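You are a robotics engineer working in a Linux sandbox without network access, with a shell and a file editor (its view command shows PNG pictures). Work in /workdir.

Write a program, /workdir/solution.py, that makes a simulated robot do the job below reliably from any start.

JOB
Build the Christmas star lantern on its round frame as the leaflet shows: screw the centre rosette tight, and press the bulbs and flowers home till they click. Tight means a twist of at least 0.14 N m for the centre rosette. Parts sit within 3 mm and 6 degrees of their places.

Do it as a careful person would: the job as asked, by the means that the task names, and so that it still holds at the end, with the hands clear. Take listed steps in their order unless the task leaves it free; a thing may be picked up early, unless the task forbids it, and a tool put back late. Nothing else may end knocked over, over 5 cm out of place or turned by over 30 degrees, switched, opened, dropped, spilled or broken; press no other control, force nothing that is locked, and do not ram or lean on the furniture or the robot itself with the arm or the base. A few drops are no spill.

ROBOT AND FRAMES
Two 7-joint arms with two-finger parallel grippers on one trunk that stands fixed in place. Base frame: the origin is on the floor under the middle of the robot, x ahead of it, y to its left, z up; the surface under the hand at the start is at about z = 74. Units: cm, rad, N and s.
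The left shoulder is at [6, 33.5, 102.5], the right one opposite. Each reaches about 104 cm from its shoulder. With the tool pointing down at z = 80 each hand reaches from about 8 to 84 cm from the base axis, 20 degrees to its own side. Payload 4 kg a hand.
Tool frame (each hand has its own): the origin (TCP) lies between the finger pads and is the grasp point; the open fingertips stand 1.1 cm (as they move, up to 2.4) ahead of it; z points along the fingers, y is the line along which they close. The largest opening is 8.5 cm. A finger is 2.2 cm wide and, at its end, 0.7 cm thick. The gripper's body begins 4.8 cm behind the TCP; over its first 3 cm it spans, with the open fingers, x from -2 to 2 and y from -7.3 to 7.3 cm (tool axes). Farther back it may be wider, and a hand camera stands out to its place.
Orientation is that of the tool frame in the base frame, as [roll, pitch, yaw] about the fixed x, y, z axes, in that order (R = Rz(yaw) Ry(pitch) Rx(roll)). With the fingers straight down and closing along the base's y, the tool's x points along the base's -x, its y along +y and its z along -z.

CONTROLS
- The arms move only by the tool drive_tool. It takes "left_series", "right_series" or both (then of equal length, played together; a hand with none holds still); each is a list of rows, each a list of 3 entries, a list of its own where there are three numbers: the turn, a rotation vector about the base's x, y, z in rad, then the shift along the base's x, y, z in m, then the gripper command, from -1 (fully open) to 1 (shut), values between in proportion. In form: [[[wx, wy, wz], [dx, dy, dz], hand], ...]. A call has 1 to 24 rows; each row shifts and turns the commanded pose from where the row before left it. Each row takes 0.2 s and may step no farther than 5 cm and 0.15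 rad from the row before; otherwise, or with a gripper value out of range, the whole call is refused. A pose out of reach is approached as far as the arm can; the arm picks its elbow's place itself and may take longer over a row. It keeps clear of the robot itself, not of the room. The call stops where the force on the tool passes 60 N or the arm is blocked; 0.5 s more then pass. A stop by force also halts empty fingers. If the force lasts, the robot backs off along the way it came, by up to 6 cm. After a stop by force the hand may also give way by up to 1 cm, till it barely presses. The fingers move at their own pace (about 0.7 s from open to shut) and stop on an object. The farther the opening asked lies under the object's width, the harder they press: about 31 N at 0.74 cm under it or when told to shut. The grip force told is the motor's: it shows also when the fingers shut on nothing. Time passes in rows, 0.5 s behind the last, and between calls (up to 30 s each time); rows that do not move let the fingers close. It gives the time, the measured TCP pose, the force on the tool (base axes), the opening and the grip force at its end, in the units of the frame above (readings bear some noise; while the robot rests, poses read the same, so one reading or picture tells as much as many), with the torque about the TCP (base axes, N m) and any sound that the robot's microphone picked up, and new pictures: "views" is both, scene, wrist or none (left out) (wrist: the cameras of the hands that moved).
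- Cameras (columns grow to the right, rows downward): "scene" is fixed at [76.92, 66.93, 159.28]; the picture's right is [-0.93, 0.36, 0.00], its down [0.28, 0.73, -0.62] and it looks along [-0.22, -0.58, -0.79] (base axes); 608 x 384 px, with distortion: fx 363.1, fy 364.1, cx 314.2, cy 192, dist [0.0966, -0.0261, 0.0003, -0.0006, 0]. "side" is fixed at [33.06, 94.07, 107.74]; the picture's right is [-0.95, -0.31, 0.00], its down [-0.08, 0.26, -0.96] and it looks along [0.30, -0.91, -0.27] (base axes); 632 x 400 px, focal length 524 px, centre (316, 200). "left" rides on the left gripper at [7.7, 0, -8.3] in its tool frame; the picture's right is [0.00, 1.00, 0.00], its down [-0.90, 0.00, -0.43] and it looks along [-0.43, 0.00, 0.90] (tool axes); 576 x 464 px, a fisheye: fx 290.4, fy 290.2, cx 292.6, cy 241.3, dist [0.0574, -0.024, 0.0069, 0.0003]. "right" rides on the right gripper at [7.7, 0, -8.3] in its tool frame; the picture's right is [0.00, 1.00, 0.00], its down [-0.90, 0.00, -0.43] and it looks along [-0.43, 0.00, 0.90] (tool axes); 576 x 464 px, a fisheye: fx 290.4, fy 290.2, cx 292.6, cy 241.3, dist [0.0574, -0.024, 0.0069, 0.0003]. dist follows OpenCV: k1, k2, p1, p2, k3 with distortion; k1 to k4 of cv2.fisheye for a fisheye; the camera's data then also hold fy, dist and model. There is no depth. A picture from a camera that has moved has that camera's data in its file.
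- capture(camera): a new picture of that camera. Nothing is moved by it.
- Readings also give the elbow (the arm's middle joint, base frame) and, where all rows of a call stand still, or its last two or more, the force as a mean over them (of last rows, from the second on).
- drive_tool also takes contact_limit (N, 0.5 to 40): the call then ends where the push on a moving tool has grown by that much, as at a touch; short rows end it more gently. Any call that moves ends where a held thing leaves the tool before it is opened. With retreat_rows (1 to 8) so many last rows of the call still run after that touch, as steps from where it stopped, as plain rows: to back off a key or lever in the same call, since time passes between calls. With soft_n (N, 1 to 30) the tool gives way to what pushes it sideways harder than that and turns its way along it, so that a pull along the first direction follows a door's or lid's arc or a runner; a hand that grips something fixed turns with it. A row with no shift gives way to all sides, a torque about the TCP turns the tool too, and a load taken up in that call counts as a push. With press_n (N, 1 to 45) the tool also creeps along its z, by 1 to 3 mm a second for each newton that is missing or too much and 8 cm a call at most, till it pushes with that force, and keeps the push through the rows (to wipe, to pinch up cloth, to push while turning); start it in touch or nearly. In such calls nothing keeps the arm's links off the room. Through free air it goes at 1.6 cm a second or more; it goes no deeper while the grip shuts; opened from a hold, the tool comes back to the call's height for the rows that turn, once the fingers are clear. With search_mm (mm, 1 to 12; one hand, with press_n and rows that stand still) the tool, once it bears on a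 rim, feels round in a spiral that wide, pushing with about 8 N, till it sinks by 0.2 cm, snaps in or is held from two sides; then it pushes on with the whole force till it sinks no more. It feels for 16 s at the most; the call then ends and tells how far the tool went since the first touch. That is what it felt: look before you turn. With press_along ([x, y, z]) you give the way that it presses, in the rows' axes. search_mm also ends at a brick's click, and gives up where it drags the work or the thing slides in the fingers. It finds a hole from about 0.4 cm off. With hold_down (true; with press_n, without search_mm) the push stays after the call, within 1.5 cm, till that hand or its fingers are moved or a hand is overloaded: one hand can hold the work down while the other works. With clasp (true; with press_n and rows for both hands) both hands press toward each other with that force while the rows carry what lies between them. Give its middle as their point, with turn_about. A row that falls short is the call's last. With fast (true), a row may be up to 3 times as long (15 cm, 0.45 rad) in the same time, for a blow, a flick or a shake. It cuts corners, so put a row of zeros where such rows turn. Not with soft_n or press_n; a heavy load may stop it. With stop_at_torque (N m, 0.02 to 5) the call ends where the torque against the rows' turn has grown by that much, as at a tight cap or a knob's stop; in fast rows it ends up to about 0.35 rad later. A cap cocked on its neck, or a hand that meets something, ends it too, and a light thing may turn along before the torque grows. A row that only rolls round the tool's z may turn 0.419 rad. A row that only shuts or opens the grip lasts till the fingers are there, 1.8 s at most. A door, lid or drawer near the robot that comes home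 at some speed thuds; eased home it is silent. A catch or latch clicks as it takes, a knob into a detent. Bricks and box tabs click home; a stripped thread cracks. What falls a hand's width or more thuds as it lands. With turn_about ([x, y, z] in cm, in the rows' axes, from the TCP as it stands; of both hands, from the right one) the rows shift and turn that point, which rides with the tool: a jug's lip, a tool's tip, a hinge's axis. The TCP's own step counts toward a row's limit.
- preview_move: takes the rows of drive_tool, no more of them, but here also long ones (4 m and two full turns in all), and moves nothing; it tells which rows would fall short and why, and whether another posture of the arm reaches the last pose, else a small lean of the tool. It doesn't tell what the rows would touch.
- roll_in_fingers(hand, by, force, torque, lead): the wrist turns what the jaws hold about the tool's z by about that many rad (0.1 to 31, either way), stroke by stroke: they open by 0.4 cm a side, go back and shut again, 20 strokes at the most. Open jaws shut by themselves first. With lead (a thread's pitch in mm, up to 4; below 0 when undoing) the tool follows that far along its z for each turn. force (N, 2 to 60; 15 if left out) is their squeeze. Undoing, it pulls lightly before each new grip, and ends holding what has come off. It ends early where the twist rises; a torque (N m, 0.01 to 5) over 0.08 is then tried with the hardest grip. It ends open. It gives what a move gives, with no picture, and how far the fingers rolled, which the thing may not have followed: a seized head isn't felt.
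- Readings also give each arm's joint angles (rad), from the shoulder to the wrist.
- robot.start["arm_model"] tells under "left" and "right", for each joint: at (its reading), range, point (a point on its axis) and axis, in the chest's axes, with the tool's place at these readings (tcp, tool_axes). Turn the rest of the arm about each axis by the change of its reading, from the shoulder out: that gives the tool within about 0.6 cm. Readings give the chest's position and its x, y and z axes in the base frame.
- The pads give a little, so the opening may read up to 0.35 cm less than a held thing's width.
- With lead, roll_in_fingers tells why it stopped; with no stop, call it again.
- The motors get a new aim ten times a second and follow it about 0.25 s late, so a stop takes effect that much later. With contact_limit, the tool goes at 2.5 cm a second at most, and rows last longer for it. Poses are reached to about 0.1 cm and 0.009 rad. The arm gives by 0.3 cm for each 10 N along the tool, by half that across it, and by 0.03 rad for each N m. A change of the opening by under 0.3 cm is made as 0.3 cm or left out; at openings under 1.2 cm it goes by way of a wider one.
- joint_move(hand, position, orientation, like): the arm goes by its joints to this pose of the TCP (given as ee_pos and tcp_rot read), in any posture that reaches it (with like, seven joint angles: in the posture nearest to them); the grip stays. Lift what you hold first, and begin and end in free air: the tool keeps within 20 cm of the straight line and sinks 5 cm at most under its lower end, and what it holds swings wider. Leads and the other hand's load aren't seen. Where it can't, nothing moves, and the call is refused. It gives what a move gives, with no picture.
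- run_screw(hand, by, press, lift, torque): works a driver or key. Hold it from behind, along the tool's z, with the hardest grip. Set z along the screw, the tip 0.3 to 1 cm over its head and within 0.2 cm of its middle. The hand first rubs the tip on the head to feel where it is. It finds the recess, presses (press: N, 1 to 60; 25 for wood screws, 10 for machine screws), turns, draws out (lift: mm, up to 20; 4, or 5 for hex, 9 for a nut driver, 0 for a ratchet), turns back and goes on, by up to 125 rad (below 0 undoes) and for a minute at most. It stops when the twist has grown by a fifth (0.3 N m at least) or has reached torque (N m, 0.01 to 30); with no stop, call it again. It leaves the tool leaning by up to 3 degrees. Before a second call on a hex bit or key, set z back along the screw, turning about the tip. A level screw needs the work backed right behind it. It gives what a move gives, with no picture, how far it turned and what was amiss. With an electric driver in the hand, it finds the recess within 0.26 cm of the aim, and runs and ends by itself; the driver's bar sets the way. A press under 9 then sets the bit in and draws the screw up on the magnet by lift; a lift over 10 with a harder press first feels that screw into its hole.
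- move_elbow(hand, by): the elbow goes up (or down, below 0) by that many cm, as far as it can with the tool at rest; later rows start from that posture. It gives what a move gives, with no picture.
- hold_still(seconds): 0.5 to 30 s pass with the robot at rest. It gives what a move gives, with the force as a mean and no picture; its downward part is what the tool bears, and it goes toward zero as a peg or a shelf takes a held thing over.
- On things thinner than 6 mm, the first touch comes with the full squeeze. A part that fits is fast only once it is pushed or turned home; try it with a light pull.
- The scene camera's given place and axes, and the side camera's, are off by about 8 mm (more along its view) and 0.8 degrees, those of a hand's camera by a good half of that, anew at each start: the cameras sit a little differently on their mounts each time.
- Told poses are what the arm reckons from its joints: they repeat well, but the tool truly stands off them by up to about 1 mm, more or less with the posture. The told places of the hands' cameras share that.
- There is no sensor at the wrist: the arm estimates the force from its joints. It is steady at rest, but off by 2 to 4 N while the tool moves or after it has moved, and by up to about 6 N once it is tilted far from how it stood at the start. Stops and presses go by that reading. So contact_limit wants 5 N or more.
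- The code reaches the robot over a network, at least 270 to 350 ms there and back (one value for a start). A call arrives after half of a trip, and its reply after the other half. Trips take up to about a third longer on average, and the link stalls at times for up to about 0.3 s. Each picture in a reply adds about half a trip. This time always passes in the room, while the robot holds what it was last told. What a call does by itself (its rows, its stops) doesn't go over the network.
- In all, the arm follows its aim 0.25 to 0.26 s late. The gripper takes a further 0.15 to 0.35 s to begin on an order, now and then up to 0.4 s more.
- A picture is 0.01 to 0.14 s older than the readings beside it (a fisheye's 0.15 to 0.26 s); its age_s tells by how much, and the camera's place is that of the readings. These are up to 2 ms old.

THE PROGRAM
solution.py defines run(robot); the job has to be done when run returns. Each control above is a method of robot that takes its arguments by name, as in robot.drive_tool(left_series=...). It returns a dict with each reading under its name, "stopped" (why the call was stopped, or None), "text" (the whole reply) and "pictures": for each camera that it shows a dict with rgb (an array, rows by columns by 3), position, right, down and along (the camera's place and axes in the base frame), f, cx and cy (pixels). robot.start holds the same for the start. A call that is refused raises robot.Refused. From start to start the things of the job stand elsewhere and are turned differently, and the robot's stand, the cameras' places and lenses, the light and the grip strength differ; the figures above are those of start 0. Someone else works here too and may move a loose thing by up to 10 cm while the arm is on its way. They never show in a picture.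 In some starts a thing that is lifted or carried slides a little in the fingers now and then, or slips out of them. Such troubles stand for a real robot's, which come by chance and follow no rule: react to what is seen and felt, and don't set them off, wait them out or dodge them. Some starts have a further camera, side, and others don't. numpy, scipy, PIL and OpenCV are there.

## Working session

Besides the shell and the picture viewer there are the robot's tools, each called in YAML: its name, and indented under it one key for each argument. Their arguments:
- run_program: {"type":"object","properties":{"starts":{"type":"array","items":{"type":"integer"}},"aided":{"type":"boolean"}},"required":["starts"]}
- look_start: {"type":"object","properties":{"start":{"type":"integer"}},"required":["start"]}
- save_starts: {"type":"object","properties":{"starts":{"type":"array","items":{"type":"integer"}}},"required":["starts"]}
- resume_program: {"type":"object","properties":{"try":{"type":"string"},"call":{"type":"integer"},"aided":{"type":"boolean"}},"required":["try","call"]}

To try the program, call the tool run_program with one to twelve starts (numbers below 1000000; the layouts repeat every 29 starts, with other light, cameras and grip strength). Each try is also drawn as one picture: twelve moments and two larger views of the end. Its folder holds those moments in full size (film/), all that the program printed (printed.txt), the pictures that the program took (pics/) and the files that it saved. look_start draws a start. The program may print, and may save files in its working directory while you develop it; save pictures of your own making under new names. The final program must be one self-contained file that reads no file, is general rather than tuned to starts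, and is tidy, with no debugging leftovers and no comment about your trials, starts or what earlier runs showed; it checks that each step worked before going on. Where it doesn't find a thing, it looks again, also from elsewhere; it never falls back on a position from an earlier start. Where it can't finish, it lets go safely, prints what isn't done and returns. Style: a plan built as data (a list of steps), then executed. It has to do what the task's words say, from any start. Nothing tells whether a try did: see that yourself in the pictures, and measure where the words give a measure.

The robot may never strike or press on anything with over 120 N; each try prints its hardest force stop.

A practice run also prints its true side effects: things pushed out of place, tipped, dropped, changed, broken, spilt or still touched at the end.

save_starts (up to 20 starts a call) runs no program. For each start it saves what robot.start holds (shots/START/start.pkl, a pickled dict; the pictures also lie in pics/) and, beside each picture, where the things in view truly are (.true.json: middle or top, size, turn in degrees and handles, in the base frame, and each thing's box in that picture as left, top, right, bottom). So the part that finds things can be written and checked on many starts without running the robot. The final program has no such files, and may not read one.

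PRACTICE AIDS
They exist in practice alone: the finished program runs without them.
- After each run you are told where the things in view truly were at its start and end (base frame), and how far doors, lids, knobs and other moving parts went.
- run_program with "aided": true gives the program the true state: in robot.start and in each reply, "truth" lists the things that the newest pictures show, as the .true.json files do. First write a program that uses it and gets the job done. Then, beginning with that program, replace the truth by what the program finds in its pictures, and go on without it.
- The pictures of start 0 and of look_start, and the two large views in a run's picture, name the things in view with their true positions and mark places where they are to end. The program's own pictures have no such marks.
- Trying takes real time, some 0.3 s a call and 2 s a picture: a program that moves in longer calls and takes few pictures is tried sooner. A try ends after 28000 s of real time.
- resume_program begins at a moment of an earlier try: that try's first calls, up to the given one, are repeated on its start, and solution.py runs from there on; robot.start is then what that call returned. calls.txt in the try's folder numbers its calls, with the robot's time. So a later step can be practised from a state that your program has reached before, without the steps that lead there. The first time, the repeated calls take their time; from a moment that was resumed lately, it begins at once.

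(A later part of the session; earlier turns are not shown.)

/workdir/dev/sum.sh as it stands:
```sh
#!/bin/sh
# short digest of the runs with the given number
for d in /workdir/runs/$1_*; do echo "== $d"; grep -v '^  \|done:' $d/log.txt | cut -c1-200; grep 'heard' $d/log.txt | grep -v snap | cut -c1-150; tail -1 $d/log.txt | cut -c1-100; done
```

```bash
cd /workdir; cat dev/p4_job.py; cat dev/p9_debug.py
```

```text
# ---------------------------------------------------------------- the job

TABLE = 74.0  # a first guess; the pictures refine it
SPARE = 1.4  # how much wider than a part the fingers open around it
SNUG = 0.07  # N m at which the rosette has come down, and the loose frame does not yet turn along
TWIST = 0.3  # N m to which it is then tightened, well over the 0.14 that counts as tight
HOLD = 14  # N with which the frame is held against the table meanwhile
PITCH = 1.0  # mm
ATTEMPTS = 4

# Sights of the frame that tell how a camera sits on its mount: distance, turn, roll.
SIGHTS = ((25, 0, 30), (23, 55, 0), (25, 0, -30), (23, -55, 0))
# Where a hand looks for parts: cm ahead of the frame and out to its own side.
LOOKOUTS = ((-2, 30), (0, 0), (8, 32), (-14, 30), (-2, 46), (0, 15), (-20, 5), (12, 12))


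def grip(kind, turn, tilt):
    """The tool's pose in the axes of a part that it holds."""
    T = tool_pose(kind.waist, turn, tilt)
    lean = np.radians(tilt)
    beyond = (kind.waist[2] - kind.low - 1.1 * abs(np.sin(lean))) / np.cos(lean)
    return shifted(T, (beyond - fingertips(kind.width)) * T[:3, 2])


def clearance(T, opening, solids):
    """The least level gap between the open fingers, coming down to a pose, and some convex solids."""
    half, tip = opening / 2, fingertips(opening)
    fingers = carry(T, box([-1.1, 0, 1.1], [-half - 0.9, -half, half, half + 0.9], [tip, tip - 1.5]))
    gap = 2.0
    for solid in solids:
        low = fingers[fingers[:, 2] < solid[:, 2].max() + 0.1, :2]
        if len(low) and np.linalg.norm(solid[:, :2] - T[:2, 3], axis=1).min() < 10:
            hull = cv2.convexHull(solid[:, :2].astype(np.float32))
            gap = min(gap, *(-cv2.pointPolygonTest(hull, (float(x), float(y)), True) for x, y in low))
    return gap


class Builder:
    """Knows where the frame is and what is on it, and does the steps of the plan."""

    def __init__(self, robot):
        self.robot = robot
        self.hands = {side: Hand(robot, side) for side in ("left", "right")}
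        self.frame = None
        self.table = TABLE
        self.fitted = set()
        self.stray = None  # where a part was last seen to go astray

    # ---- the hands

    def park(self, hand):
        if not hand.parked:
            hand.swing(tool_pose([38, 42 * hand.outward, self.table + 24], 15 * hand.outward, 0), self.table + 16)
            hand.parked = True

    def use(self, side):
        """One hand works at a time; the other waits at its own side."""
        self.park(self.hands["right" if side == "left" else "left"])
        return self.hands[side]

    def look_at(self, hand, spot, *sight):
        T = hand.lookout(np.asarray(spot, float), *sight)
        if T is None:
            return None
        hand.swing(T, self.tallest() + 2.5 + SAG + (3 if hand.kind else 0))
        return hand.look()

    def tallest(self):
        return self.table + (6.5 if (BULB, 0) in self.fitted else 5.3)

    # ---- the frame

    def find_frame(self, side):
        """Looks for the frame from where it was last seen, and then from all along the table."""
        hand = self.use(side)
        spots = [(60, y * hand.outward, self.table) for y in (10, -10, 30)]
        about = 0.0
        if self.frame is not None:
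            spots, about = [self.frame[:3, 3]] + spots, yaw_of(self.frame)
        for spot in spots:
            view = self.look_at(hand, spot, 32)
            if view and hand.kind:
                view.hide(carry(hand.part, hand.kind.body))
            match = view and spot_frame(view, self.table, self.fitted, about)
            if match:
                self.frame = match.pose
                note("frame", self.frame, support=match.support)
                return view
        raise Setback("the frame was not found")

    def follow_frame(self, view):
        """Refits the frame to a close view; tells whether it is still about where it was."""
        patches = frame_patches(self.fitted)
        match = fit([view], patches, self.frame, [1, 1, 0.1, 0, 0, 3], 0.8, 2)
        note("follow", match.pose, support=match.support, seen=match.seen, moved=change_from(self.frame, match.pose))
        if match.support < 0.55 or match.seen < 0.2:
            return False
        self.frame = match.pose
        self.frame[2, 3] = self.table + FRAME_HEIGHT
        return True

    def calibrate(self, side):
        """Finds how a hand's camera sits on its mount, from sights of the frame all round."""
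        hand = self.use(side)
        patches = frame_patches(self.fitted)
        views = [self.find_frame(side)] + [self.look_at(hand, self.frame[:3, 3], *sight) for sight in SIGHTS]
        views = [view for view in views if view]

        def misfit(values):
            frame, misses = nudged(self.frame, values[6:] * [1, 1, 1, 0, 0, 1]), []
            for view, (points, pixels, normals) in marks:
                view.set_mount(values[:6])
                misses.append(np.sum((view.project(carry(frame, points)) - pixels) * normals, 1))
            return np.hstack([*misses, values * np.repeat([2.0, 0.1], 6)])

        for search in (1.6, 0.3, 0.0):
            matches = [fit([view], patches, self.frame, [1, 1, 1, 1, 1, 2], search, 2) for view in views]
            marks = [(view, match.marks) for view, match in zip(views, matches) if match.support > 0.55]
            if len(marks) < 4:
                raise Setback("the frame was not seen well enough")
            solved = least_squares(misfit, np.r_[hand.mount, np.zeros(6)], loss="soft_l1", f_scale=0.5)
            error = np.median(np.abs(misfit(solved.x)))
            if error > 1.0:
                raise Setback("the sights of the frame do not agree")
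            hand.mount, self.frame = solved.x[:6], nudged(self.frame, solved.x[6:] * [1, 1, 1, 0, 0, 1])
            for view in views:
                view.set_mount(hand.mount)
            note("calibrate", self.frame, mount=hand.mount, error=error, support=[m.support for m in matches])
        self.table = self.frame[2, 3] - FRAME_HEIGHT

    def seat(self, kind, slot):
        return self.frame @ kind.place(slot)

    def solids(self):
        return [carry(self.frame, solid) for solid in frame_solids(self.fitted)]

    # ---- taking a part

    def holding(self, hand, kind, slot, held):
        """The spin of a part on its seat that suits the arm best, and the arm's effort then."""
        spins = np.arange(0, 360, kind.period or 15)
        efforts = [hand.effort(self.seat(kind, slot) @ pose(yaw=spin) @ np.linalg.inv(held)) for spin in spins]
        return spins[np.argmin(efforts)], min(efforts)

    def best_grip(self, hand, kind, slot, part, solids):
        """The cost of the best way to take a part, and the tool's pose in the part's axes for it."""
        ways = []
        for rank, tilt in enumerate(kind.tilts):
            for turn in kind.turns:
                way = grip(kind, turn, tilt)
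                cost = 0.4 * rank + hand.effort(part @ way)
                if cost < 9:
                    cost += self.holding(hand, kind, slot, np.linalg.inv(way))[1]
                    cost += 8 * max(0.5 - clearance(part @ way, kind.width + SPARE, solids), 0)
                    ways.append((cost, way))
        return min(ways, key=lambda w: w[0], default=(np.inf, None))

    def search(self, kind, slot):
        """Looks for loose parts of a kind; gives the hand, the view, the best part and its grip."""
        other = "right" if kind.hand == "left" else "left"
        for side in (kind.hand, other):
            hand = self.use(side)
            spots = [self.frame[:3, 3] + [ahead, out * hand.outward, 0] for ahead, out in LOOKOUTS]
            if self.stray is not None:
                spots.insert(0, self.stray)
            for spot in spots:
                view = self.look_at(hand, [*spot[:2], self.table], 26)
                if view is None:
                    continue
                for solid in self.solids():
                    view.hide(solid)
                parts = spot_parts(view, kind, self.table)
                bodies = [carry(part, kind.body) for part in parts]
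                choices = [(*self.best_grip(hand, kind, slot, part, self.solids() + bodies[:k] + bodies[k + 1:]), part)
                           for k, part in enumerate(parts)]
                for cost, _, part in choices:
                    note("spotted", part, cost=cost)
                cost, way, part = min(choices, key=lambda c: c[0], default=(np.inf, None, None))
                if np.isfinite(cost):
                    self.stray = None
                    return hand, view, part, way
        raise Setback(f"no loose {kind.name} was found")

    def take(self, kind, slot):
        hand, far, part, way = self.search(kind, slot)
        hand.asked = kind.width + SPARE
        above = shifted(part @ way, 4.5 * UP - 1.5 * toward(tool_angles(part @ way)[0]))
        hand.travel(above, self.table + 10)
        near = hand.look()
        turning = 8 if kind.period else 0
        match = fit([near], kind.patches, part, [1, 1, 0.1, 0, 0, turning], 1.0, turning / 2)
        note("near", match.pose, support=match.support, seen=match.seen, shares=match.shares)
        if not convincing(kind, match):
            self.stray = part[:3, 3]
            raise Setback(f"the {kind.name} is no longer where it was seen")
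        match = fit([far, near], kind.patches, match.pose, [1, 1, 0.6, 0, 0, turning])
        part = match.pose
        note("both", part, support=match.support)
        for level in self.table + np.array([kind.stands, 0, FRAME_HEIGHT]):
            if abs(part[2, 3] - level) < 0.3:
                part = fit([near], kind.patches, shifted(part, (level - part[2, 3]) * UP),
                           [1, 1, 0, 0, 0, turning]).pose
                break
        goal = part @ way
        hand.go(shifted(goal, 3.0 * UP))
        if not hand.feel(goal, 0.5) and hand.tool[2, 3] > goal[2, 3] + 0.4:
            raise Setback(f"something is in the fingers' way at the {kind.name}")
        before = hand.tool
        hand.shut()
        note("shut", part, opening=hand.opening, off=change_from(goal, before), tilt=tool_angles(goal))
        if abs(hand.opening - kind.width) > 0.7:
            raise Setback(f"the fingers missed the {kind.name}")
        hand.kind, hand.held = kind, np.linalg.inv(before) @ part
        hand.rise(self.table + kind.carried - part[2, 3])
        return hand

    # ---- fitting it

    def follow_held(self, hand, view):
        """Refits the held part, which may have slid in the fingers."""
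        kind = hand.kind
        turning = 6 if kind.period else 0
        match = fit([view], kind.patches, hand.part, [0.5, 0.5, 0.15, 0, 0, turning], 0.4, turning / 2)
        note("held", match.pose, support=match.support, seen=match.seen, shares=match.shares,
             moved=change_from(hand.part, match.pose), opening=hand.opening)
        if convincing(kind, match):
            hand.held = np.linalg.inv(hand.tool) @ match.pose
        view.hide(carry(hand.part, kind.body))

    def insert(self, hand, slot):
        kind = hand.kind
        spin, _ = self.holding(hand, kind, slot, hand.held)

        def over(height):
            return shifted(self.seat(kind, slot) @ pose(yaw=spin), height * UP) @ np.linalg.inv(hand.held)

        def gap():
            return hand.part[2, 3] - self.seat(kind, slot)[2, 3]

        high = self.table + kind.carried - self.seat(kind, slot)[2, 3]
        hand.travel(shifted(over(high), -6 * toward(tool_angles(over(high))[0])), over(high)[2, 3])
        view = hand.look()
        self.follow_held(hand, view)
        if not self.follow_frame(view):
            self.find_frame(hand.side)
            raise Setback("the frame has moved")
        hand.go(over(high), over(kind.post + 0.7))
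        self.follow_held(hand, hand.look())
        hand.go(over(kind.post + 0.5))
        hand.clicked = False
        note("hover", hand.part, off=change_from(self.seat(kind, slot) @ pose(yaw=spin), hand.part))
        hand.feel(over(-0.25), 0.25)
        note("felt", hand.part, gap=gap(), hand=hand)
        entered = (kind.post + kind.travel) / 2
        if gap() > entered:
            hand.press(9, search_mm=4)
            note("searched", hand.part, gap=gap(), hand=hand)
        if gap() > entered:
            raise Setback(f"the {kind.name} did not find its seat")
        for force in (18, 25, 32, 40):
            if kind.clicks and not hand.clicked:
                hand.press(force, soft_n=3)
                note("pressed", hand.part, gap=gap(), hand=hand)
        if kind.clicks and not hand.clicked:
            raise Setback(f"the {kind.name} did not click")

    def let_go(self, hand):
        hand.open(hand.opening + SPARE)
        back = -5 * toward(tool_angles(hand.tool)[0]) + 7 * UP
        behind = shifted(hand.tool, back)
        hand.rise(7)
        hand.go(behind)

    def sits(self, view, kind, slot):
        """Whether a view shows a part on its seat."""
        seat = self.seat(kind, slot)
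        if kind in (ROSETTE, FLOWER):
            seat = seat @ pose(yaw=max(np.arange(0, kind.period, 5),
                                       key=lambda a: glance(view, kind.patches, seat @ pose(yaw=a))))
        match = fit([view], kind.patches, seat, [0.5, 0.5, 0.3, 3, 3, 5], 0.3)
        note("sits", match.pose, support=match.support, seen=match.seen, shares=match.shares,
             off=change_from(seat, match.pose))
        return convincing(kind, match) and apart(match.pose, seat) < 0.3

    def mount(self, kind, slot):
        """Takes a part and fits it."""
        hand = next((hand for hand in self.hands.values() if hand.kind is kind), None) or self.take(kind, slot)
        self.insert(hand, slot)
        self.let_go(hand)
        view = hand.look()
        self.fitted.add((kind, slot))
        self.follow_frame(view)
        if not self.sits(view, kind, slot):
            self.fitted.discard((kind, slot))
            self.stray = self.seat(kind, slot)[:3, 3]
            raise Setback(f"the {kind.name} does not sit right")

    def tighten(self):
        """Screws the rosette down with whichever hand can stand upright over it."""
        def upright(hand):
            return self.seat(ROSETTE, 0) @ grip(ROSETTE, hand.facing(self.frame[:3, 3]) - yaw_of(self.frame), 0)

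        hand = self.use(min(self.hands.values(), key=lambda h: h.effort(upright(h))).side)
        view = self.look_at(hand, self.frame[:3, 3], 23)
        if not self.follow_frame(view):
            self.find_frame(hand.side)
            raise Setback("the frame has moved")
        hand.asked = ROSETTE.width + SPARE + 0.3
        goal = shifted(upright(hand), 0.25 * UP)
        hand.travel(shifted(goal, 3 * UP), self.table + 10)
        if not hand.feel(goal, 0.5):
            raise Setback("something is in the fingers' way at the rosette")
        for _ in range(9):
            seated = hand.roll(SNUG, PITCH)
            note("roll", hand.tool, hand=hand)
            if seated:
                hand.shut()
                hand.press(HOLD, soft_n=3)
                a = hand.twist(TWIST, HOLD)
                note("twist", hand.tool, hand=hand, M=hand.reply[hand.side + "_moment"])
                if a and hand.twist(TWIST, HOLD):
                    note("twist", hand.tool, hand=hand, M=hand.reply[hand.side + "_moment"])
                    break
                hand.open(ROSETTE.width + SPARE)
        else:
            raise Setback("the rosette does not tighten")
        hand.open(ROSETTE.width + SPARE)
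        hand.rise(6)
        view = self.look_at(hand, self.frame[:3, 3], 21)
        self.follow_frame(view)
        self.sits(view, ROSETTE, 0)

    # ---- when things go wrong

    def recover(self, setback):
        """Gets the hands back into free air."""
        for hand in self.hands.values():
            if isinstance(setback, Slip) and hand.kind:
                self.stray = hand.part[:3, 3]
                hand.open(hand.kind.width + SPARE)
            elif not hand.kind and hand.asked == 0:
                hand.open(hand.opening + SPARE)
            if not hand.parked:
                hand.rise(max(self.table + 11 - hand.tool[2, 3], 0))

    def clear_hands(self):
        for hand in self.hands.values():
            self.park(hand)


PLAN = [
    ("set the left camera", Builder.calibrate, "left"),
    ("set the right camera", Builder.calibrate, "right"),
    *[(f"lay star point {slot + 1}", Builder.mount, POINT, slot) for slot in range(5)],
    ("set the rosette on its stud", Builder.mount, ROSETTE, 0),
    ("screw the rosette tight", Builder.tighten),
    *[(f"press flower {slot + 1} home", Builder.mount, FLOWER, slot) for slot in range(5)],
    *[(f"press bulb {slot + 1} home", Builder.mount, BULB, slot) for slot in range(5)],
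    ("take the hands away", Builder.clear_hands),
]


def run(robot):
    builder = Builder(robot)
    for number, (title, action, *arguments) in enumerate(PLAN):
        for _ in range(ATTEMPTS):
            try:
                action(builder, *arguments)
                print("done:", title)
                break
            except Setback as setback:
                print(f"{title}: {setback}")
                builder.recover(setback)
                if "no loose" in str(setback):
                    return
        else:
            builder.clear_hands()
            print("not done:", "; ".join(step[0] for step in PLAN[number:]))
            return


_log = open("log.txt", "w")
_state = {"n": 0, "t": 0.0}
def _fmt(v):
    if isinstance(v, Hand):
        r = v.reply
        extra = [x for x in r.get('text', '').split('\n') if x and not x.startswith(('left_', 'right_', 'chest', 'time_s', 'left joints', 'right joints', 'truth'))]
        return f"F{r.get(v.side + '_mean force', r[v.side + '_ft_force'])} w{v.opening} {np.round(tool_angles(v.tool), 1)} {' | '.join(extra)[:330]}"
    if isinstance(v, str): return v
    return np.array2string(np.round(np.asarray(v, float), 2), separator=' ', max_line_width=300, suppress_small=True)
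def note(tag, T=None, **k):
    s = f"  [{_state['n']}] {tag} " + ("" if T is None else f"{_fmt(T[:3, 3])} y{yaw_of(T):.1f} l{lean_of(T):.1f} ") + " ".join(f"{a}={_fmt(b)}" for a, b in k.items())
    _log.write(s + "\n"); _log.flush()
import builtins, time as _time
def print(*a):
    s = " ".join(str(x) for x in a)
    _log.write(f"[{_state['n']} t{_state['t']:.0f} cpu{_time.process_time():.0f}] " + s + "\n"); _log.flush()
    if not s.startswith("done:") or "hands away" in s: builtins.print(s)
class _Spy:
    def __init__(s, r): s._r = r; s.start = r.start; s.Refused = r.Refused
    def __getattr__(s, name):
        f = getattr(s._r, name)
        def g(**k):
            try: out = f(**k)
            except s.Refused as e:
                note(f'refused {name} {e}'); raise
            if name == 'preview_move':
                if 'fall short' in out['text']: note('preview ' + out['text'][:200])
                _state['n'] += 1
                return out
            _state['n'] += 1
            _state['t'] = out.get('time_s', _state['t'])
            for side in ('left', 'right'):
                if side + '_series' in k or k.get('hand') == side:
                    if side + '_ee_pos' in out:
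                        T = pose(out[side + '_ee_pos']); T[:3, :3] = Rotation.from_euler('xyz', out[side + '_tcp_rot']).as_matrix()
                        _joints.write(f"{_state['n']} {name[:5]} {side[0]} {_fmt(T[:3, 3])} {np.round(tool_angles(T)).astype(int)} q{np.round(np.degrees(out[side + '_joint angles'])).astype(int)} e{np.round(out[side + '_elbow']).astype(int)}\n"); _joints.flush()
            if 'out of reach' in out.get('text', ''): note([x for x in out['text'].split('\n') if 'out of reach' in x][0])
            if 'heard' in out.get('text', ''): note('heard ' + [x for x in out['text'].split('\n') if 'heard' in x][0])
            if out.get('stopped'): note('stopped ' + out['stopped'])
            if 'truth' in out and out['truth']:
                _state['truth'] = out['truth']
            return out
        return g
_joints = open("joints.txt", "w")
_run = run
def run(robot):
    _run(_Spy(robot))
import pickle as _pickle
_meta = []
_look, _init = Hand.look, Builder.__init__
def _init2(self, robot):
    _state['b'] = self
    _init(self, robot)
def _look2(self):
    v = _look(self); b = _state['b']
    _meta.append(dict(n=_state['n'], side=self.side, mount=self.mount.copy(), tool=self.tool, opening=self.opening, kind=self.kind and self.kind.name, held=self.held,
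                      frame=b.frame, table=b.table, fitted=[(k.name, s) for k, s in b.fitted], truth=_state.get('truth')))
    _pickle.dump(_meta, open('meta.pkl', 'wb'))
    return v
Hand.look, Builder.__init__ = _look2, _init2
```

```bash
cd /workdir; ls runs; sh dev/sum.sh 022
```

```text
003_start11
004_start0
005_start0
006_start0
007_start0
008_start0
009_start0
010_start0
011_start1
012_start1
013_start1
014_start1
015_start2
015_start3
016_start2
017_start2
018_start2
019_start2
020_start2
021_start4
021_start5
022_start10
022_start11
022_start6
022_start7
022_start8
022_start9
== /workdir/runs/022_start10
[217 t501 cpu8] press flower 2 home: the flower did not click
[229 t521 cpu9] press flower 2 home: the flower did not click
[241 t541 cpu9] press flower 2 home: the flower did not click
[253 t561 cpu9] press flower 2 home: the flower did not click
[256 t568 cpu9] not done: press flower 2 home; press flower 3 home; press flower 4 home; press flowe
== /workdir/runs/022_start11
[405 t799 cpu15] done: take the hands away
== /workdir/runs/022_start6
[228 t517 cpu9] press flower 3 home: the fingers missed the flower
[412 t800 cpu15] press bulb 5 home: the bulb did not click
[424 t819 cpu15] press bulb 5 home: the bulb did not click
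  [435] heard heard: pop 
[440 t845 cpu15] done: take the hands away
== /workdir/runs/022_start7
[30 t72 cpu3] lay star point 1: the star point is no longer where it was seen
[405 t752 cpu15] done: take the hands away
== /workdir/runs/022_start8
[404 t786 cpu14] done: take the hands away
== /workdir/runs/022_start9
[30 t74 cpu3] lay star point 1: the star point is no longer where it was seen
[102 t182 cpu6] lay star point 4: something is in the fingers' way at the star point
[111 t195 cpu7] lay star point 4: something is in the fingers' way at the star point
[120 t208 cpu8] lay star point 4: something is in the fingers' way at the star point
[129 t221 cpu9] lay star point 4: something is in the fingers' way at the star point
[132 t227 cpu9] not done: lay star point 4; lay star point 5; set the rosette on its stud; screw the
```

```bash
cd /workdir; awk '/press flower 1 home/{f=1} f' runs/022_start10/log.txt | cut -c1-330 | head -70; ls runs/022_start10 runs/022_start10/pics | head -120 | tr '\n' ' '
```

```text
[196 t466 cpu8] done: press flower 1 home
  [199] spotted [ 57.51 -19.74  74.5 ] y17.9 l0.0 cost=0.21
  [199] spotted [ 48.02 -18.98  74.5 ] y17.7 l0.0 cost=0.63
  [202] near [ 57.53 -19.69  74.47] y17.8 l0.0 support=0.97 seen=1. shares=[1.   0.95]
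  [202] both [ 57.52 -19.71  74.39] y17.8 l0.0 support=0.98
  [205] shut [ 57.48 -19.68  74.12] y17.8 l0.0 opening=4.29 off=[-0.05 -0.05  0.01 -0.03  0.06  0.09] tilt=[-4.68 22.    0.  ]
  [209] held [50.52 18.07 80.2 ] y62.5 l0.1 support=0.79 seen=0.94 shares=[0.67 0.79] moved=[-0.05 -0.14  0.07  0.   -0.   -0.11] opening=4.29
  [209] follow [58.4  11.61 75.5 ] y-0.1 l0.0 support=0.96 seen=0.85 moved=[-0.01 -0.14 -0.02 -0.    0.   -0.01]
  [211] held [55.16 21.89 76.97] y63.1 l0.1 support=0.81 seen=0.94 shares=[0.8  0.74] moved=[-0.01  0.03  0.06 -0.   -0.    0.12] opening=4.29
  [212] hover [55.12 21.84 76.76] y63.1 l0.1 off=[ 0.03 -0.04  1.25  0.05  0.12  0.2 ]
  [213] stopped stopped in row 7 (right hand): the force on the tool changed by as much as was asked; the commanded pose now lies on the row's line, as far along as the tool got 
  [213] felt [55.01 21.9  75.71] y63.1 l0.1 gap=0.19 hand=F[-1.4, -0.9, 0.0] w4.29 [40.6 22.   0.1] stopped in row 7 (right hand): the force on the tool changed by as much as was asked; the commanded pose now lies on the row's line, as far along as the tool got
  [214] pressed [55.02 21.95 75.2 ] y63.0 l0.7 gap=-0.31 hand=F[-3.59, -3.69, 13.44] w4.29 [40.6 22.7  0. ] 
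  [215] pressed [55.04 21.97 75.13] y63.1 l1.3 gap=-0.39 hand=F[-2.89, -2.73, 22.91] w4.29 [40.7 23.2  0. ] 
  [216] pressed [55.04 21.98 75.13] y63.1 l1.7 gap=-0.39 hand=F[-2.86, -3.3, 30.41] w4.29 [40.7 23.6  0. ] 
  [217] stopped stopped in row 8 (right hand): the arm was blocked (hand on something outside); the commanded pose is now the measured one 
  [217] pressed [55.05 21.97 75.15] y63.1 l2.1 gap=-0.37 hand=F[-2.76, -3.18, 37.95] w4.29 [40.7 24.   0. ] stops so far: 1 | stopped in row 8 (right hand): the arm was blocked (hand on something outside); the commanded pose is now the measured one
[217 t501 cpu8] press flower 2 home: the flower did not click
  [221] held [50.54 17.99 80.25] y63.4 l0.2 support=0.77 seen=0.9 shares=[0.8  0.61] moved=[-0.01 -0.01  0.08 -0.    0.    0.32] opening=4.29
  [221] follow [58.4  11.62 75.49] y-0.1 l0.0 support=0.94 seen=0.84 moved=[ 0.    0.01 -0.03 -0.    0.    0.01]
  [223] held [55.05 21.95 77.03] y63.3 l0.1 support=0.86 seen=0.9 shares=[1.   0.61] moved=[ 0.01  0.02  0.07 -0.    0.    0.34] opening=4.29
  [224] hover [55.08 21.91 76.76] y62.8 l0.2 off=[ 0.    0.02  1.24 -0.15  0.18 -0.12]
  [225] felt [55.04 21.93 75.35] y62.8 l0.1 gap=-0.17 hand=F[-2.1, 0.2, 4.1] w4.29 [39.7 21.8  0. ] stops so far: 1
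  [226] pressed [55.06 21.95 75.27] y62.9 l0.6 gap=-0.25 hand=F[-3.92, -2.11, 15.2] w4.29 [39.8 22.5 -0. ] stops so far: 1
  [227] pressed [55.07 21.95 75.27] y62.9 l1.0 gap=-0.24 hand=F[-2.95, -1.87, 23.18] w4.29 [39.8 23.   0. ] stops so far: 1
  [228] pressed [55.06 21.96 75.27] y62.9 l1.5 gap=-0.25 hand=F[-2.78, -2.15, 30.31] w4.29 [39.8 23.5  0. ] stops so far: 1
  [229] pressed [55.07 21.96 75.28] y62.9 l1.9 gap=-0.24 hand=F[-2.66, -2.41, 38.22] w4.29 [39.8 23.9 -0. ] stops so far: 1
[229 t521 cpu9] press flower 2 home: the flower did not click
  [233] held [50.55 18.02 80.11] y62.4 l0.1 support=0.71 seen=0.91 shares=[0.67 0.64] moved=[ 0.04 -0.   -0.01  0.   -0.   -0.4 ] opening=4.29
  [233] follow [58.07 11.08 75.5 ] y2.6 l0.0 support=0.94 seen=0.78 moved=[-0.33 -0.54 -0.01 -0.    0.    2.69]
  [235] held [54.21 21.19 76.98] y65.6 l0.4 support=0.86 seen=0.88 shares=[0.9  0.65] moved=[-0.05 -0.05  0.03 -0.   -0.   -0.  ] opening=4.29
  [236] hover [54.27 21.19 76.78] y65.6 l0.2 off=[ 0.    0.    1.26 -0.16 -0.07 -0.01]
  [237] stopped stopped in row 7 (right hand): the force on the tool changed by as much as was asked; the commanded pose now lies on the row's line, as far along as the tool got 
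  [237] felt [54.28 21.22 75.93] y65.6 l0.2 gap=0.41 hand=F[-1.2, 0.3, 2.3] w4.29 [43.  21.8 -0.2] stops so far: 1 | stopped in row 7 (right hand): the force on the tool changed by as much as was asked; the commanded pose now lies on the row's line, as far along as the tool got
  [238] pressed [54.49 21.39 75.7 ] y65.7 l1.4 gap=0.19 hand=F[-2.65, -2.43, 13.27] w4.29 [42.9 23.4  0.2] stops so far: 1
  [239] pressed [54.32 21.31 75.28] y65.7 l1.5 gap=-0.24 hand=F[-3.74, -2.89, 21.9] w4.29 [43.  23.5 -0. ] stops so far: 1
  [240] pressed [54.33 21.32 75.28] y65.7 l2.2 gap=-0.23 hand=F[-3.49, -1.91, 30.16] w4.29 [43.  24.1  0. ] stops so far: 1
  [241] stopped stopped in row 8 (right hand): the arm was blocked (hand on something outside); the commanded pose is now the measured one 
  [241] pressed [54.34 21.31 75.31] y65.8 l2.6 gap=-0.21 hand=F[-4.03, -2.26, 38.16] w4.29 [43.  24.5  0.1] stops so far: 2 | stopped in row 8 (right hand): the arm was blocked (hand on something outside); the commanded pose is now the measured one
[241 t541 cpu9] press flower 2 home: the flower did not click
  [245] held [49.98 17.18 80.29] y67.1 l0.1 support=0.78 seen=0.87 shares=[1.   0.44] moved=[ 0.02  0.03  0.19 -0.    0.    1.48] opening=4.29
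  [245] follow [58.06 11.07 75.48] y2.6 l0.0 support=0.95 seen=0.84 moved=[-0.01 -0.01 -0.04 -0.    0.    0.04]
  [247] held [54.31 21.25 77.14] y65.5 l0.1 support=0.85 seen=0.84 shares=[1.  0.5] moved=[ 0.01  0.01  0.12 -0.    0.   -0.29] opening=4.29
  [248] hover [54.26 21.24 76.77] y65.5 l0.1 off=[-0.    0.06  1.25  0.12  0.04 -0.12]
  [249] felt [54.28 21.28 75.63] y65.5 l0.2 gap=0.11 hand=F[0.4, 2.6, 5.4] w4.29 [41.7 22.1 -0.1] stops so far: 2
  [250] pressed [54.3  21.28 75.57] y65.6 l0.6 gap=0.06 hand=F[-2.6, -1.6, 15.86] w4.29 [41.7 22.6 -0. ] stops so far: 2
  [251] pressed [54.3  21.29 75.58] y65.6 l1.2 gap=0.06 hand=F[-2.69, -1.53, 23.18] w4.29 [41.7 23.1  0. ] stops so far: 2
  [252] pressed [54.31 21.29 75.59] y65.6 l1.7 gap=0.07 hand=F[-2.7, -1.87, 30.32] w4.29 [41.7 23.6  0. ] stops so far: 2
  [253] pressed [54.31 21.29 75.59] y65.6 l2.1 gap=0.08 hand=F[-2.83, -2.13, 38.14] w4.29 [41.7 24.  -0. ] stops so far: 2
[253 t561 cpu9] press flower 2 home: the flower did not click
[256 t568 cpu9] not done: press flower 2 home; press flower 3 home; press flower 4 home; press flower 5 home; press bulb 1 home; press bulb 2 home; press bulb 3 home; press bulb 4 home; press bulb 5 home; take the hands away
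runs/022_start10: calls.txt film film.png joints.txt log.txt meta.pkl pics printed.txt solution.py  runs/022_start10/pics: 000_left.json 000_left.png 000_right.json 000_right.png 000_scene.json 000_scene.png 000_side.json 000_side.png 005_left.json 005_left.png 007_left.json 007_left.png 010_left.json 010_left.png 013_left.json 013_left.png 015_left.json 015_left.png 021_right.json 021_right.png 023_right.json 023_right.png 026_right.json 026_right.png 029_right.json 029_right.png 031_right.json 031_right.png 037_left.json 037_left.png 040_left.json 040_left.png 049_left.json 049_left.png 052_left.json 052_left.png 059_left.json 059_left.png 063_left.json 063_left.png 067_left.json 067_left.png 075_left.json 075_left.png 078_left.json 078_left.png 085_left.json 085_left.png 089_left.json 089_left.png 092_left.json 092_left.png 100_left.json 100_left.png 103_left.json 103_left.png 110_left.json 110_left.png 113_left.json 113_left.png 117_left.json 117_left.png 125_left.json 125_left.png 127_left.json 127_left.png 134_left.json 134_left.png 137_left.json 137_left.png 141_left.json 141_left.png 149_left.json 149_left.png 151_left.json 151_left.png 158_left.json 158_left.png 162_right.json 162_right.png 165_right.json 165_right.png 173_right.json 173_right.png 175_right.json 175_right.png 182_right.json 182_right.png 187_left.json 187_left.png 209_left.json 209_left.png 213_right.json 213_right.png 216_right.json 216_right.png 223_right.json 223_right.png 226_right.json 226_right.png 234_right.json 234_right.png 237_right.json 237_right.png 240_right.json 240_right.png 248_right.json 248_right.png 
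```

```bash
cd /workdir; awk '/press bulb 4 home/{f=1} f' runs/022_start6/log.txt | cut -c1-330 | head -70
```

```text
[391 t765 cpu14] done: press bulb 4 home
  [394] spotted [ 67.75 -41.29  74.84] y0.0 l0.0 cost=0.02
  [397] near [ 67.72 -41.2   74.86] y0.0 l0.0 support=0.83 seen=1. shares=[0.83]
  [397] both [ 67.71 -41.22  74.93] y0.0 l0.0 support=0.83
  [400] shut [ 67.71 -41.2   74.83] y0.0 l0.0 opening=1.99 off=[-0.01 -0.03  0.01 -0.09  0.    0.08] tilt=[ 0. 20. -0.]
  [404] held [55.48 -8.22 81.26] y19.3 l0.1 support=0.74 seen=0.72 shares=[0.53] moved=[ 0.01  0.   -0.06  0.    0.   -0.  ] opening=1.96
  [404] follow [58.89  0.05 75.34] y1.4 l0.0 support=0.82 seen=0.93 moved=[ 0.02  0.05 -0.09 -0.   -0.   -0.  ]
  [406] held [61.14 -6.23 77.67] y19.3 l0.1 support=0.68 seen=0.72 shares=[0.49] moved=[ 0.02 -0.   -0.04 -0.   -0.   -0.  ] opening=1.96
  [407] hover [61.12 -6.23 77.48] y19.3 l0.1 off=[ 0.03 -0.05  1.46  0.09 -0.09 -0.18]
  [408] felt [61.07 -6.19 75.74] y19.4 l0.3 gap=-0.29 hand=F[1.4, 0.8, 2.1] w1.96 [19.5 19.7 -0.1] 
  [409] pressed [61.08 -6.15 75.5 ] y19.0 l0.3 gap=-0.53 hand=F[-2.06, -0.15, 14.31] w1.96 [19.1 20.2 -0.3] 
  [410] pressed [61.08 -6.15 75.49] y18.9 l0.5 gap=-0.54 hand=F[-2.3, 0.77, 23.61] w1.96 [19.  20.5 -0.1] 
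  [411] pressed [61.09 -6.14 75.48] y18.9 l0.9 gap=-0.55 hand=F[-2.38, 0.19, 30.75] w1.96 [19.  20.9 -0.1] 
  [412] pressed [61.11 -6.14 75.51] y18.9 l1.5 gap=-0.52 hand=F[-2.09, 0.18, 38.39] w1.96 [19.  21.5 -0.1] 
[412 t800 cpu15] press bulb 5 home: the bulb did not click
  [416] held [55.41 -8.13 81.33] y19.5 l0.3 support=0.7 seen=0.75 shares=[0.53] moved=[-0.02 -0.02 -0.03  0.    0.   -0.  ] opening=1.96
  [416] follow [58.35 -0.28 75.34] y-0.6 l0.0 support=0.79 seen=0.89 moved=[-0.54 -0.33 -0.09 -0.   -0.   -2.08]
  [418] held [60.33 -6.61 77.66] y17.4 l0.3 support=0.69 seen=0.68 shares=[0.47] moved=[-0.04 -0.12 -0.02  0.   -0.    0.  ] opening=1.96
  [419] hover [60.32 -6.59 77.49] y17.5 l0.3 off=[-0.   -0.01  1.46 -0.17  0.19  0.13]
  [420] felt [60.27 -6.58 75.79] y17.5 l0.3 gap=-0.24 hand=F[2.3, 0.0, 1.9] w1.96 [17.6 19.8 -0.2] 
  [421] pressed [60.31 -6.54 75.5 ] y17.4 l0.5 gap=-0.53 hand=F[-1.44, -1.31, 14.54] w1.96 [17.5 20.5 -0. ] 
  [422] pressed [60.31 -6.54 75.49] y17.5 l0.9 gap=-0.54 hand=F[-1.85, -1.6, 23.68] w1.96 [17.6 20.9 -0.1] 
  [423] pressed [60.31 -6.54 75.5 ] y17.4 l1.2 gap=-0.53 hand=F[-1.81, -2.01, 30.83] w1.96 [17.5 21.2 -0.1] 
  [424] pressed [60.36 -6.54 75.48] y17.4 l1.7 gap=-0.55 hand=F[-2.12, -1.89, 38.63] w1.96 [17.5 21.7 -0. ] 
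[424 t819 cpu15] press bulb 5 home: the bulb did not click
  [428] held [55.21 -9.75 81.36] y32.1 l0.0 support=0.67 seen=0.68 shares=[0.45] moved=[-0.02 -0.01  0.01  0.   -0.   -0.  ] opening=1.96
  [428] follow [57.88 -0.64 75.33] y-2.7 l0.0 support=0.81 seen=0.92 moved=[-0.47 -0.36 -0.1  -0.   -0.   -2.1 ]
  [430] held [59.62 -7.01 77.73] y30.1 l0.3 support=0.59 seen=0.74 shares=[0.43] moved=[-0.02 -0.04 -0.02  0.   -0.   -0.  ] opening=1.96
  [431] hover [59.61 -7.   77.56] y30.1 l0.2 off=[-0.01  0.    1.53 -0.13 -0.21 -0.15]
  [432] felt [59.53 -6.98 75.75] y30.1 l0.4 gap=-0.28 hand=F[-0.1, -0.3, 2.2] w1.96 [30.1 19.9  0.3] 
  [433] pressed [59.56 -7.02 75.51] y29.8 l1.1 gap=-0.52 hand=F[-2.67, -0.63, 14.61] w1.96 [29.9 18.9 -0.2] 
  [434] heard heard: snap 
  [434] pressed [59.55 -7.03 75.47] y29.8 l1.3 gap=-0.56 hand=F[-2.46, 0.64, 23.54] w1.96 [29.9 18.7 -0.2] heard: snap
  [435] heard heard: pop 
  [438] follow [57.88 -0.64 75.31] y-2.7 l0.0 support=0.82 seen=1. moved=[ 0.   -0.   -0.12 -0.   -0.    0.03]
  [438] sits [59.66 -7.   76.12] y-74.7 l0.1 support=0.9 seen=1. shares=[0.9] off=[ 0.04  0.    0.09 -0.07  0.06 -0.02]
[438 t840 cpu15] done: press bulb 5 home
[440 t845 cpu15] done: take the hands away
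```

```bash
cd /workdir; grep -h 'felt\|pressed' runs/022_start6/log.txt | cut -c1-110 | tail -42; cat dev/mont.py; ls runs/022_start6/pics | grep png | tail -22 | tr '\n' ' '; tail -40 runs/022_start6/calls.txt | cut -c1-200
```

```text
  [41] felt [65.49  0.31 75.49] y1.8 l0.1 gap=0.06 hand=F[-1.1, 0.5, 5.7] w4.67 [ 1.9 15.   0.2] 
  [62] felt [60.79  6.35 75.48] y73.9 l0.2 gap=0.05 hand=F[0.2, -1.0, 4.0] w4.64 [-1.059e+02  1.500e+01 -1.000
  [83] felt [53.49  3.82 75.48] y145.7 l0.2 gap=0.05 hand=F[-0.8, -1.2, 6.4] w4.6 [-34.   15.5   0.2] 
  [104] felt [53.7  -3.96 75.44] y-142.5 l0.1 gap=0.01 hand=F[-2.3, -0.6, 5.9] w4.6 [-1.426e+02  1.480e+01 -1.
  [125] felt [61.09 -6.2  75.47] y-70.4 l0.2 gap=0.04 hand=F[-0.4, -1.0, 4.1] w4.67 [-70.9  14.9   0.1] 
  [147] felt [58.87  0.21 77.81] y73.5 l0.1 gap=0.78 hand=F[2.0, -1.6, 2.7] w5.28 [33.9 20.2 -0.1] stopped in 
  [190] felt [67.39  6.72 75.43] y37.5 l0.1 gap=-0. hand=F[0.1, -0.1, 4.2] w4.24 [37.1 22.2 -0. ] 
  [191] pressed [67.43  6.78 75.37] y37.3 l1.0 gap=-0.06 hand=F[-1.86, -1.57, 14.73] w4.2 [37.1 23.1 -0.2] 
  [192] pressed [67.48  6.79 74.9 ] y37.1 l2.0 gap=-0.53 hand=F[-0.92, -1.9, 21.5] w4.12 [36.7 24.1  0.1] hear
  [213] felt [55.19 10.26 75.41] y64.4 l0.2 gap=-0.02 hand=F[-1.1, -0.3, 5.5] w4.28 [41.8 21.6  0.5] 
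  [214] pressed [55.2  10.28 75.38] y64.4 l0.9 gap=-0.05 hand=F[-2.73, -1.36, 15.44] w4.28 [41.8 22.6  0.4] 
  [215] pressed [55.19 10.29 75.28] y64.3 l1.5 gap=-0.15 hand=F[-2.57, -1.0, 23.11] w4.28 [41.8 23.2  0.3] hea
  [247] felt [48.04 -0.24 75.41] y46.4 l0.2 gap=-0.02 hand=F[2.4, -1.6, 3.2] w4.24 [46.6 22.1  0.2] stopped in
  [248] pressed [48.09 -0.16 75.37] y46.5 l1.1 gap=-0.06 hand=F[-0.11, -3.61, 15.59] w4.24 [46.7 22.9 -0. ] 
  [249] pressed [48.09 -0.12 74.85] y46.3 l1.3 gap=-0.58 hand=F[-0.72, -2.53, 21.89] w4.16 [46.5 23.2  0.1] he
  [270] felt [ 55.81 -10.24  75.39] y73.3 l0.3 gap=-0.04 hand=F[0.9, -1.4, 4.8] w4.24 [28.1 22.3  0.3] 
  [271] pressed [ 55.83 -10.22  75.35] y73.3 l0.6 gap=-0.08 hand=F[-1.95, -2.14, 16.56] w4.24 [28.2 22.8  0.1]
  [272] pressed [ 55.86 -10.23  74.88] y73.5 l0.3 gap=-0.55 hand=F[-1.86, -0.9, 22.41] w4.2 [28.5 22.4 -0.2] h
  [297] felt [67.72 -6.01 75.9 ] y10.5 l0.1 gap=0.47 hand=F[2.1, 0.4, -0.1] w4.12 [33.3 22.1 -0.1] stopped in 
  [319] felt [65.55  0.32 75.9 ] y31.5 l0.3 gap=-0.13 hand=F[4.5, 1.5, 4.6] w1.96 [31.4 19.6  0.2] 
  [320] pressed [65.6   0.32 75.78] y31.5 l0.1 gap=-0.25 hand=F[1.26, -0.81, 15.33] w1.96 [31.5 19.9 -0. ] hea
  [341] felt [60.81  6.41 76.05] y43.3 l0.2 gap=0.02 hand=F[4.0, -0.7, 4.8] w1.99 [43.3 19.9 -0.1] 
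  [342] pressed [60.9   6.42 75.92] y43.3 l0.4 gap=-0.1 hand=F[0.4, -3.01, 15.16] w1.96 [43.4 20.3 -0.1] heard
  [363] felt [53.48  3.8  76.07] y40.5 l0.2 gap=0.04 hand=F[2.6, -0.1, 3.2] w1.99 [40.5 20.3  0.1] stopped in 
  [364] pressed [53.52  3.84 75.92] y40.6 l0.6 gap=-0.11 hand=F[0.25, -2.08, 15.13] w1.99 [40.6 20.7  0.1] hea
  [385] felt [53.7  -3.98 77.07] y22.5 l0.1 gap=1.04 hand=F[1.6, -0.1, 1.6] w1.99 [37.1 19.6  0.3] stopped in 
  [387] pressed [53.81 -3.67 75.94] y22.8 l1.6 gap=-0.09 hand=F[-1.81, -2.61, 15.76] w1.99 [37.3 21.2  0.6] he
  [408] felt [61.07 -6.19 75.74] y19.4 l0.3 gap=-0.29 hand=F[1.4, 0.8, 2.1] w1.96 [19.5 19.7 -0.1] 
  [409] pressed [61.08 -6.15 75.5 ] y19.0 l0.3 gap=-0.53 hand=F[-2.06, -0.15, 14.31] w1.96 [19.1 20.2 -0.3] 
  [410] pressed [61.08 -6.15 75.49] y18.9 l0.5 gap=-0.54 hand=F[-2.3, 0.77, 23.61] w1.96 [19.  20.5 -0.1] 
  [411] pressed [61.09 -6.14 75.48] y18.9 l0.9 gap=-0.55 hand=F[-2.38, 0.19, 30.75] w1.96 [19.  20.9 -0.1] 
  [412] pressed [61.11 -6.14 75.51] y18.9 l1.5 gap=-0.52 hand=F[-2.09, 0.18, 38.39] w1.96 [19.  21.5 -0.1] 
  [420] felt [60.27 -6.58 75.79] y17.5 l0.3 gap=-0.24 hand=F[2.3, 0.0, 1.9] w1.96 [17.6 19.8 -0.2] 
  [421] pressed [60.31 -6.54 75.5 ] y17.4 l0.5 gap=-0.53 hand=F[-1.44, -1.31, 14.54] w1.96 [17.5 20.5 -0. ] 
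  [422] pressed [60.31 -6.54 75.49] y17.5 l0.9 gap=-0.54 hand=F[-1.85, -1.6, 23.68] w1.96 [17.6 20.9 -0.1] 
  [423] pressed [60.31 -6.54 75.5 ] y17.4 l1.2 gap=-0.53 hand=F[-1.81, -2.01, 30.83] w1.96 [17.5 21.2 -0.1] 
  [424] pressed [60.36 -6.54 75.48] y17.4 l1.7 gap=-0.55 hand=F[-2.12, -1.89, 38.63] w1.96 [17.5 21.7 -0. ] 
  [432] felt [59.53 -6.98 75.75] y30.1 l0.4 gap=-0.28 hand=F[-0.1, -0.3, 2.2] w1.96 [30.1 19.9  0.3] 
  [433] pressed [59.56 -7.02 75.51] y29.8 l1.1 gap=-0.52 hand=F[-2.67, -0.63, 14.61] w1.96 [29.9 18.9 -0.2] 
  [434] pressed [59.55 -7.03 75.47] y29.8 l1.3 gap=-0.56 hand=F[-2.46, 0.64, 23.54] w1.96 [29.9 18.7 -0.2] hea
import sys, cv2, numpy as np
def mont(files, out, cols, scale=1.0, labels=None):
    ims=[cv2.imread(f) if isinstance(f,str) else f for f in files]
    h=max(i.shape[0] for i in ims); w=max(i.shape[1] for i in ims)
    rows=(len(ims)+cols-1)//cols
    M=np.zeros((rows*h,cols*w,3),np.uint8)
    for k,i in enumerate(ims):
        i=i.copy()
        if labels: cv2.putText(i,str(labels[k]),(5,20),0,0.7,(255,0,255),2)
        M[k//cols*h:k//cols*h+i.shape[0],k%cols*w:k%cols*w+i.shape[1]]=i
    M=cv2.resize(M,None,fx=scale,fy=scale,interpolation=cv2.INTER_AREA if scale<1 else cv2.INTER_CUBIC)
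    cv2.imwrite(out,M)
382_right.png 384_right.png 392_right.png 395_right.png 398_right.png 405_right.png 407_right.png 414_right.png 418_right.png 421_right.png 428_right.png 430_right.png 438_right.png 442_right.png 445_right.png 452_right.png 454_right.png 464_right.png 466_right.png 477_right.png 479_right.png 487_right.png 401 779.7 s drive_tool
402 780.0 s preview_move
403 783.6 s drive_tool
404 783.9 s capture
405 785.7 s drive_tool
406 786.1 s capture
407 787.5 s drive_tool
408 789.9 s drive_tool
409 792.4 s drive_tool
410 794.8 s drive_tool
411 797.2 s drive_tool
412 799.7 s drive_tool
413 801.1 s drive_tool
414 801.4 s preview_move
415 803.2 s drive_tool
416 803.6 s capture
417 805.4 s drive_tool
418 805.7 s capture
419 807.1 s drive_tool
420 809.6 s drive_tool
421 812.0 s drive_tool
422 814.4 s drive_tool
423 816.9 s drive_tool
424 819.3 s drive_tool
425 820.7 s drive_tool
426 821.1 s preview_move
427 822.9 s drive_tool
428 823.2 s capture
429 825.0 s drive_tool
430 825.4 s capture
431 826.8 s drive_tool
432 829.4 s drive_tool
433 831.9 s drive_tool
434 834.3 s drive_tool
435 836.7 s drive_tool
436 838.3 s drive_tool
437 839.9 s drive_tool
438 840.2 s capture
439 841.8 s drive_tool
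440 844.6 s joint_move
```

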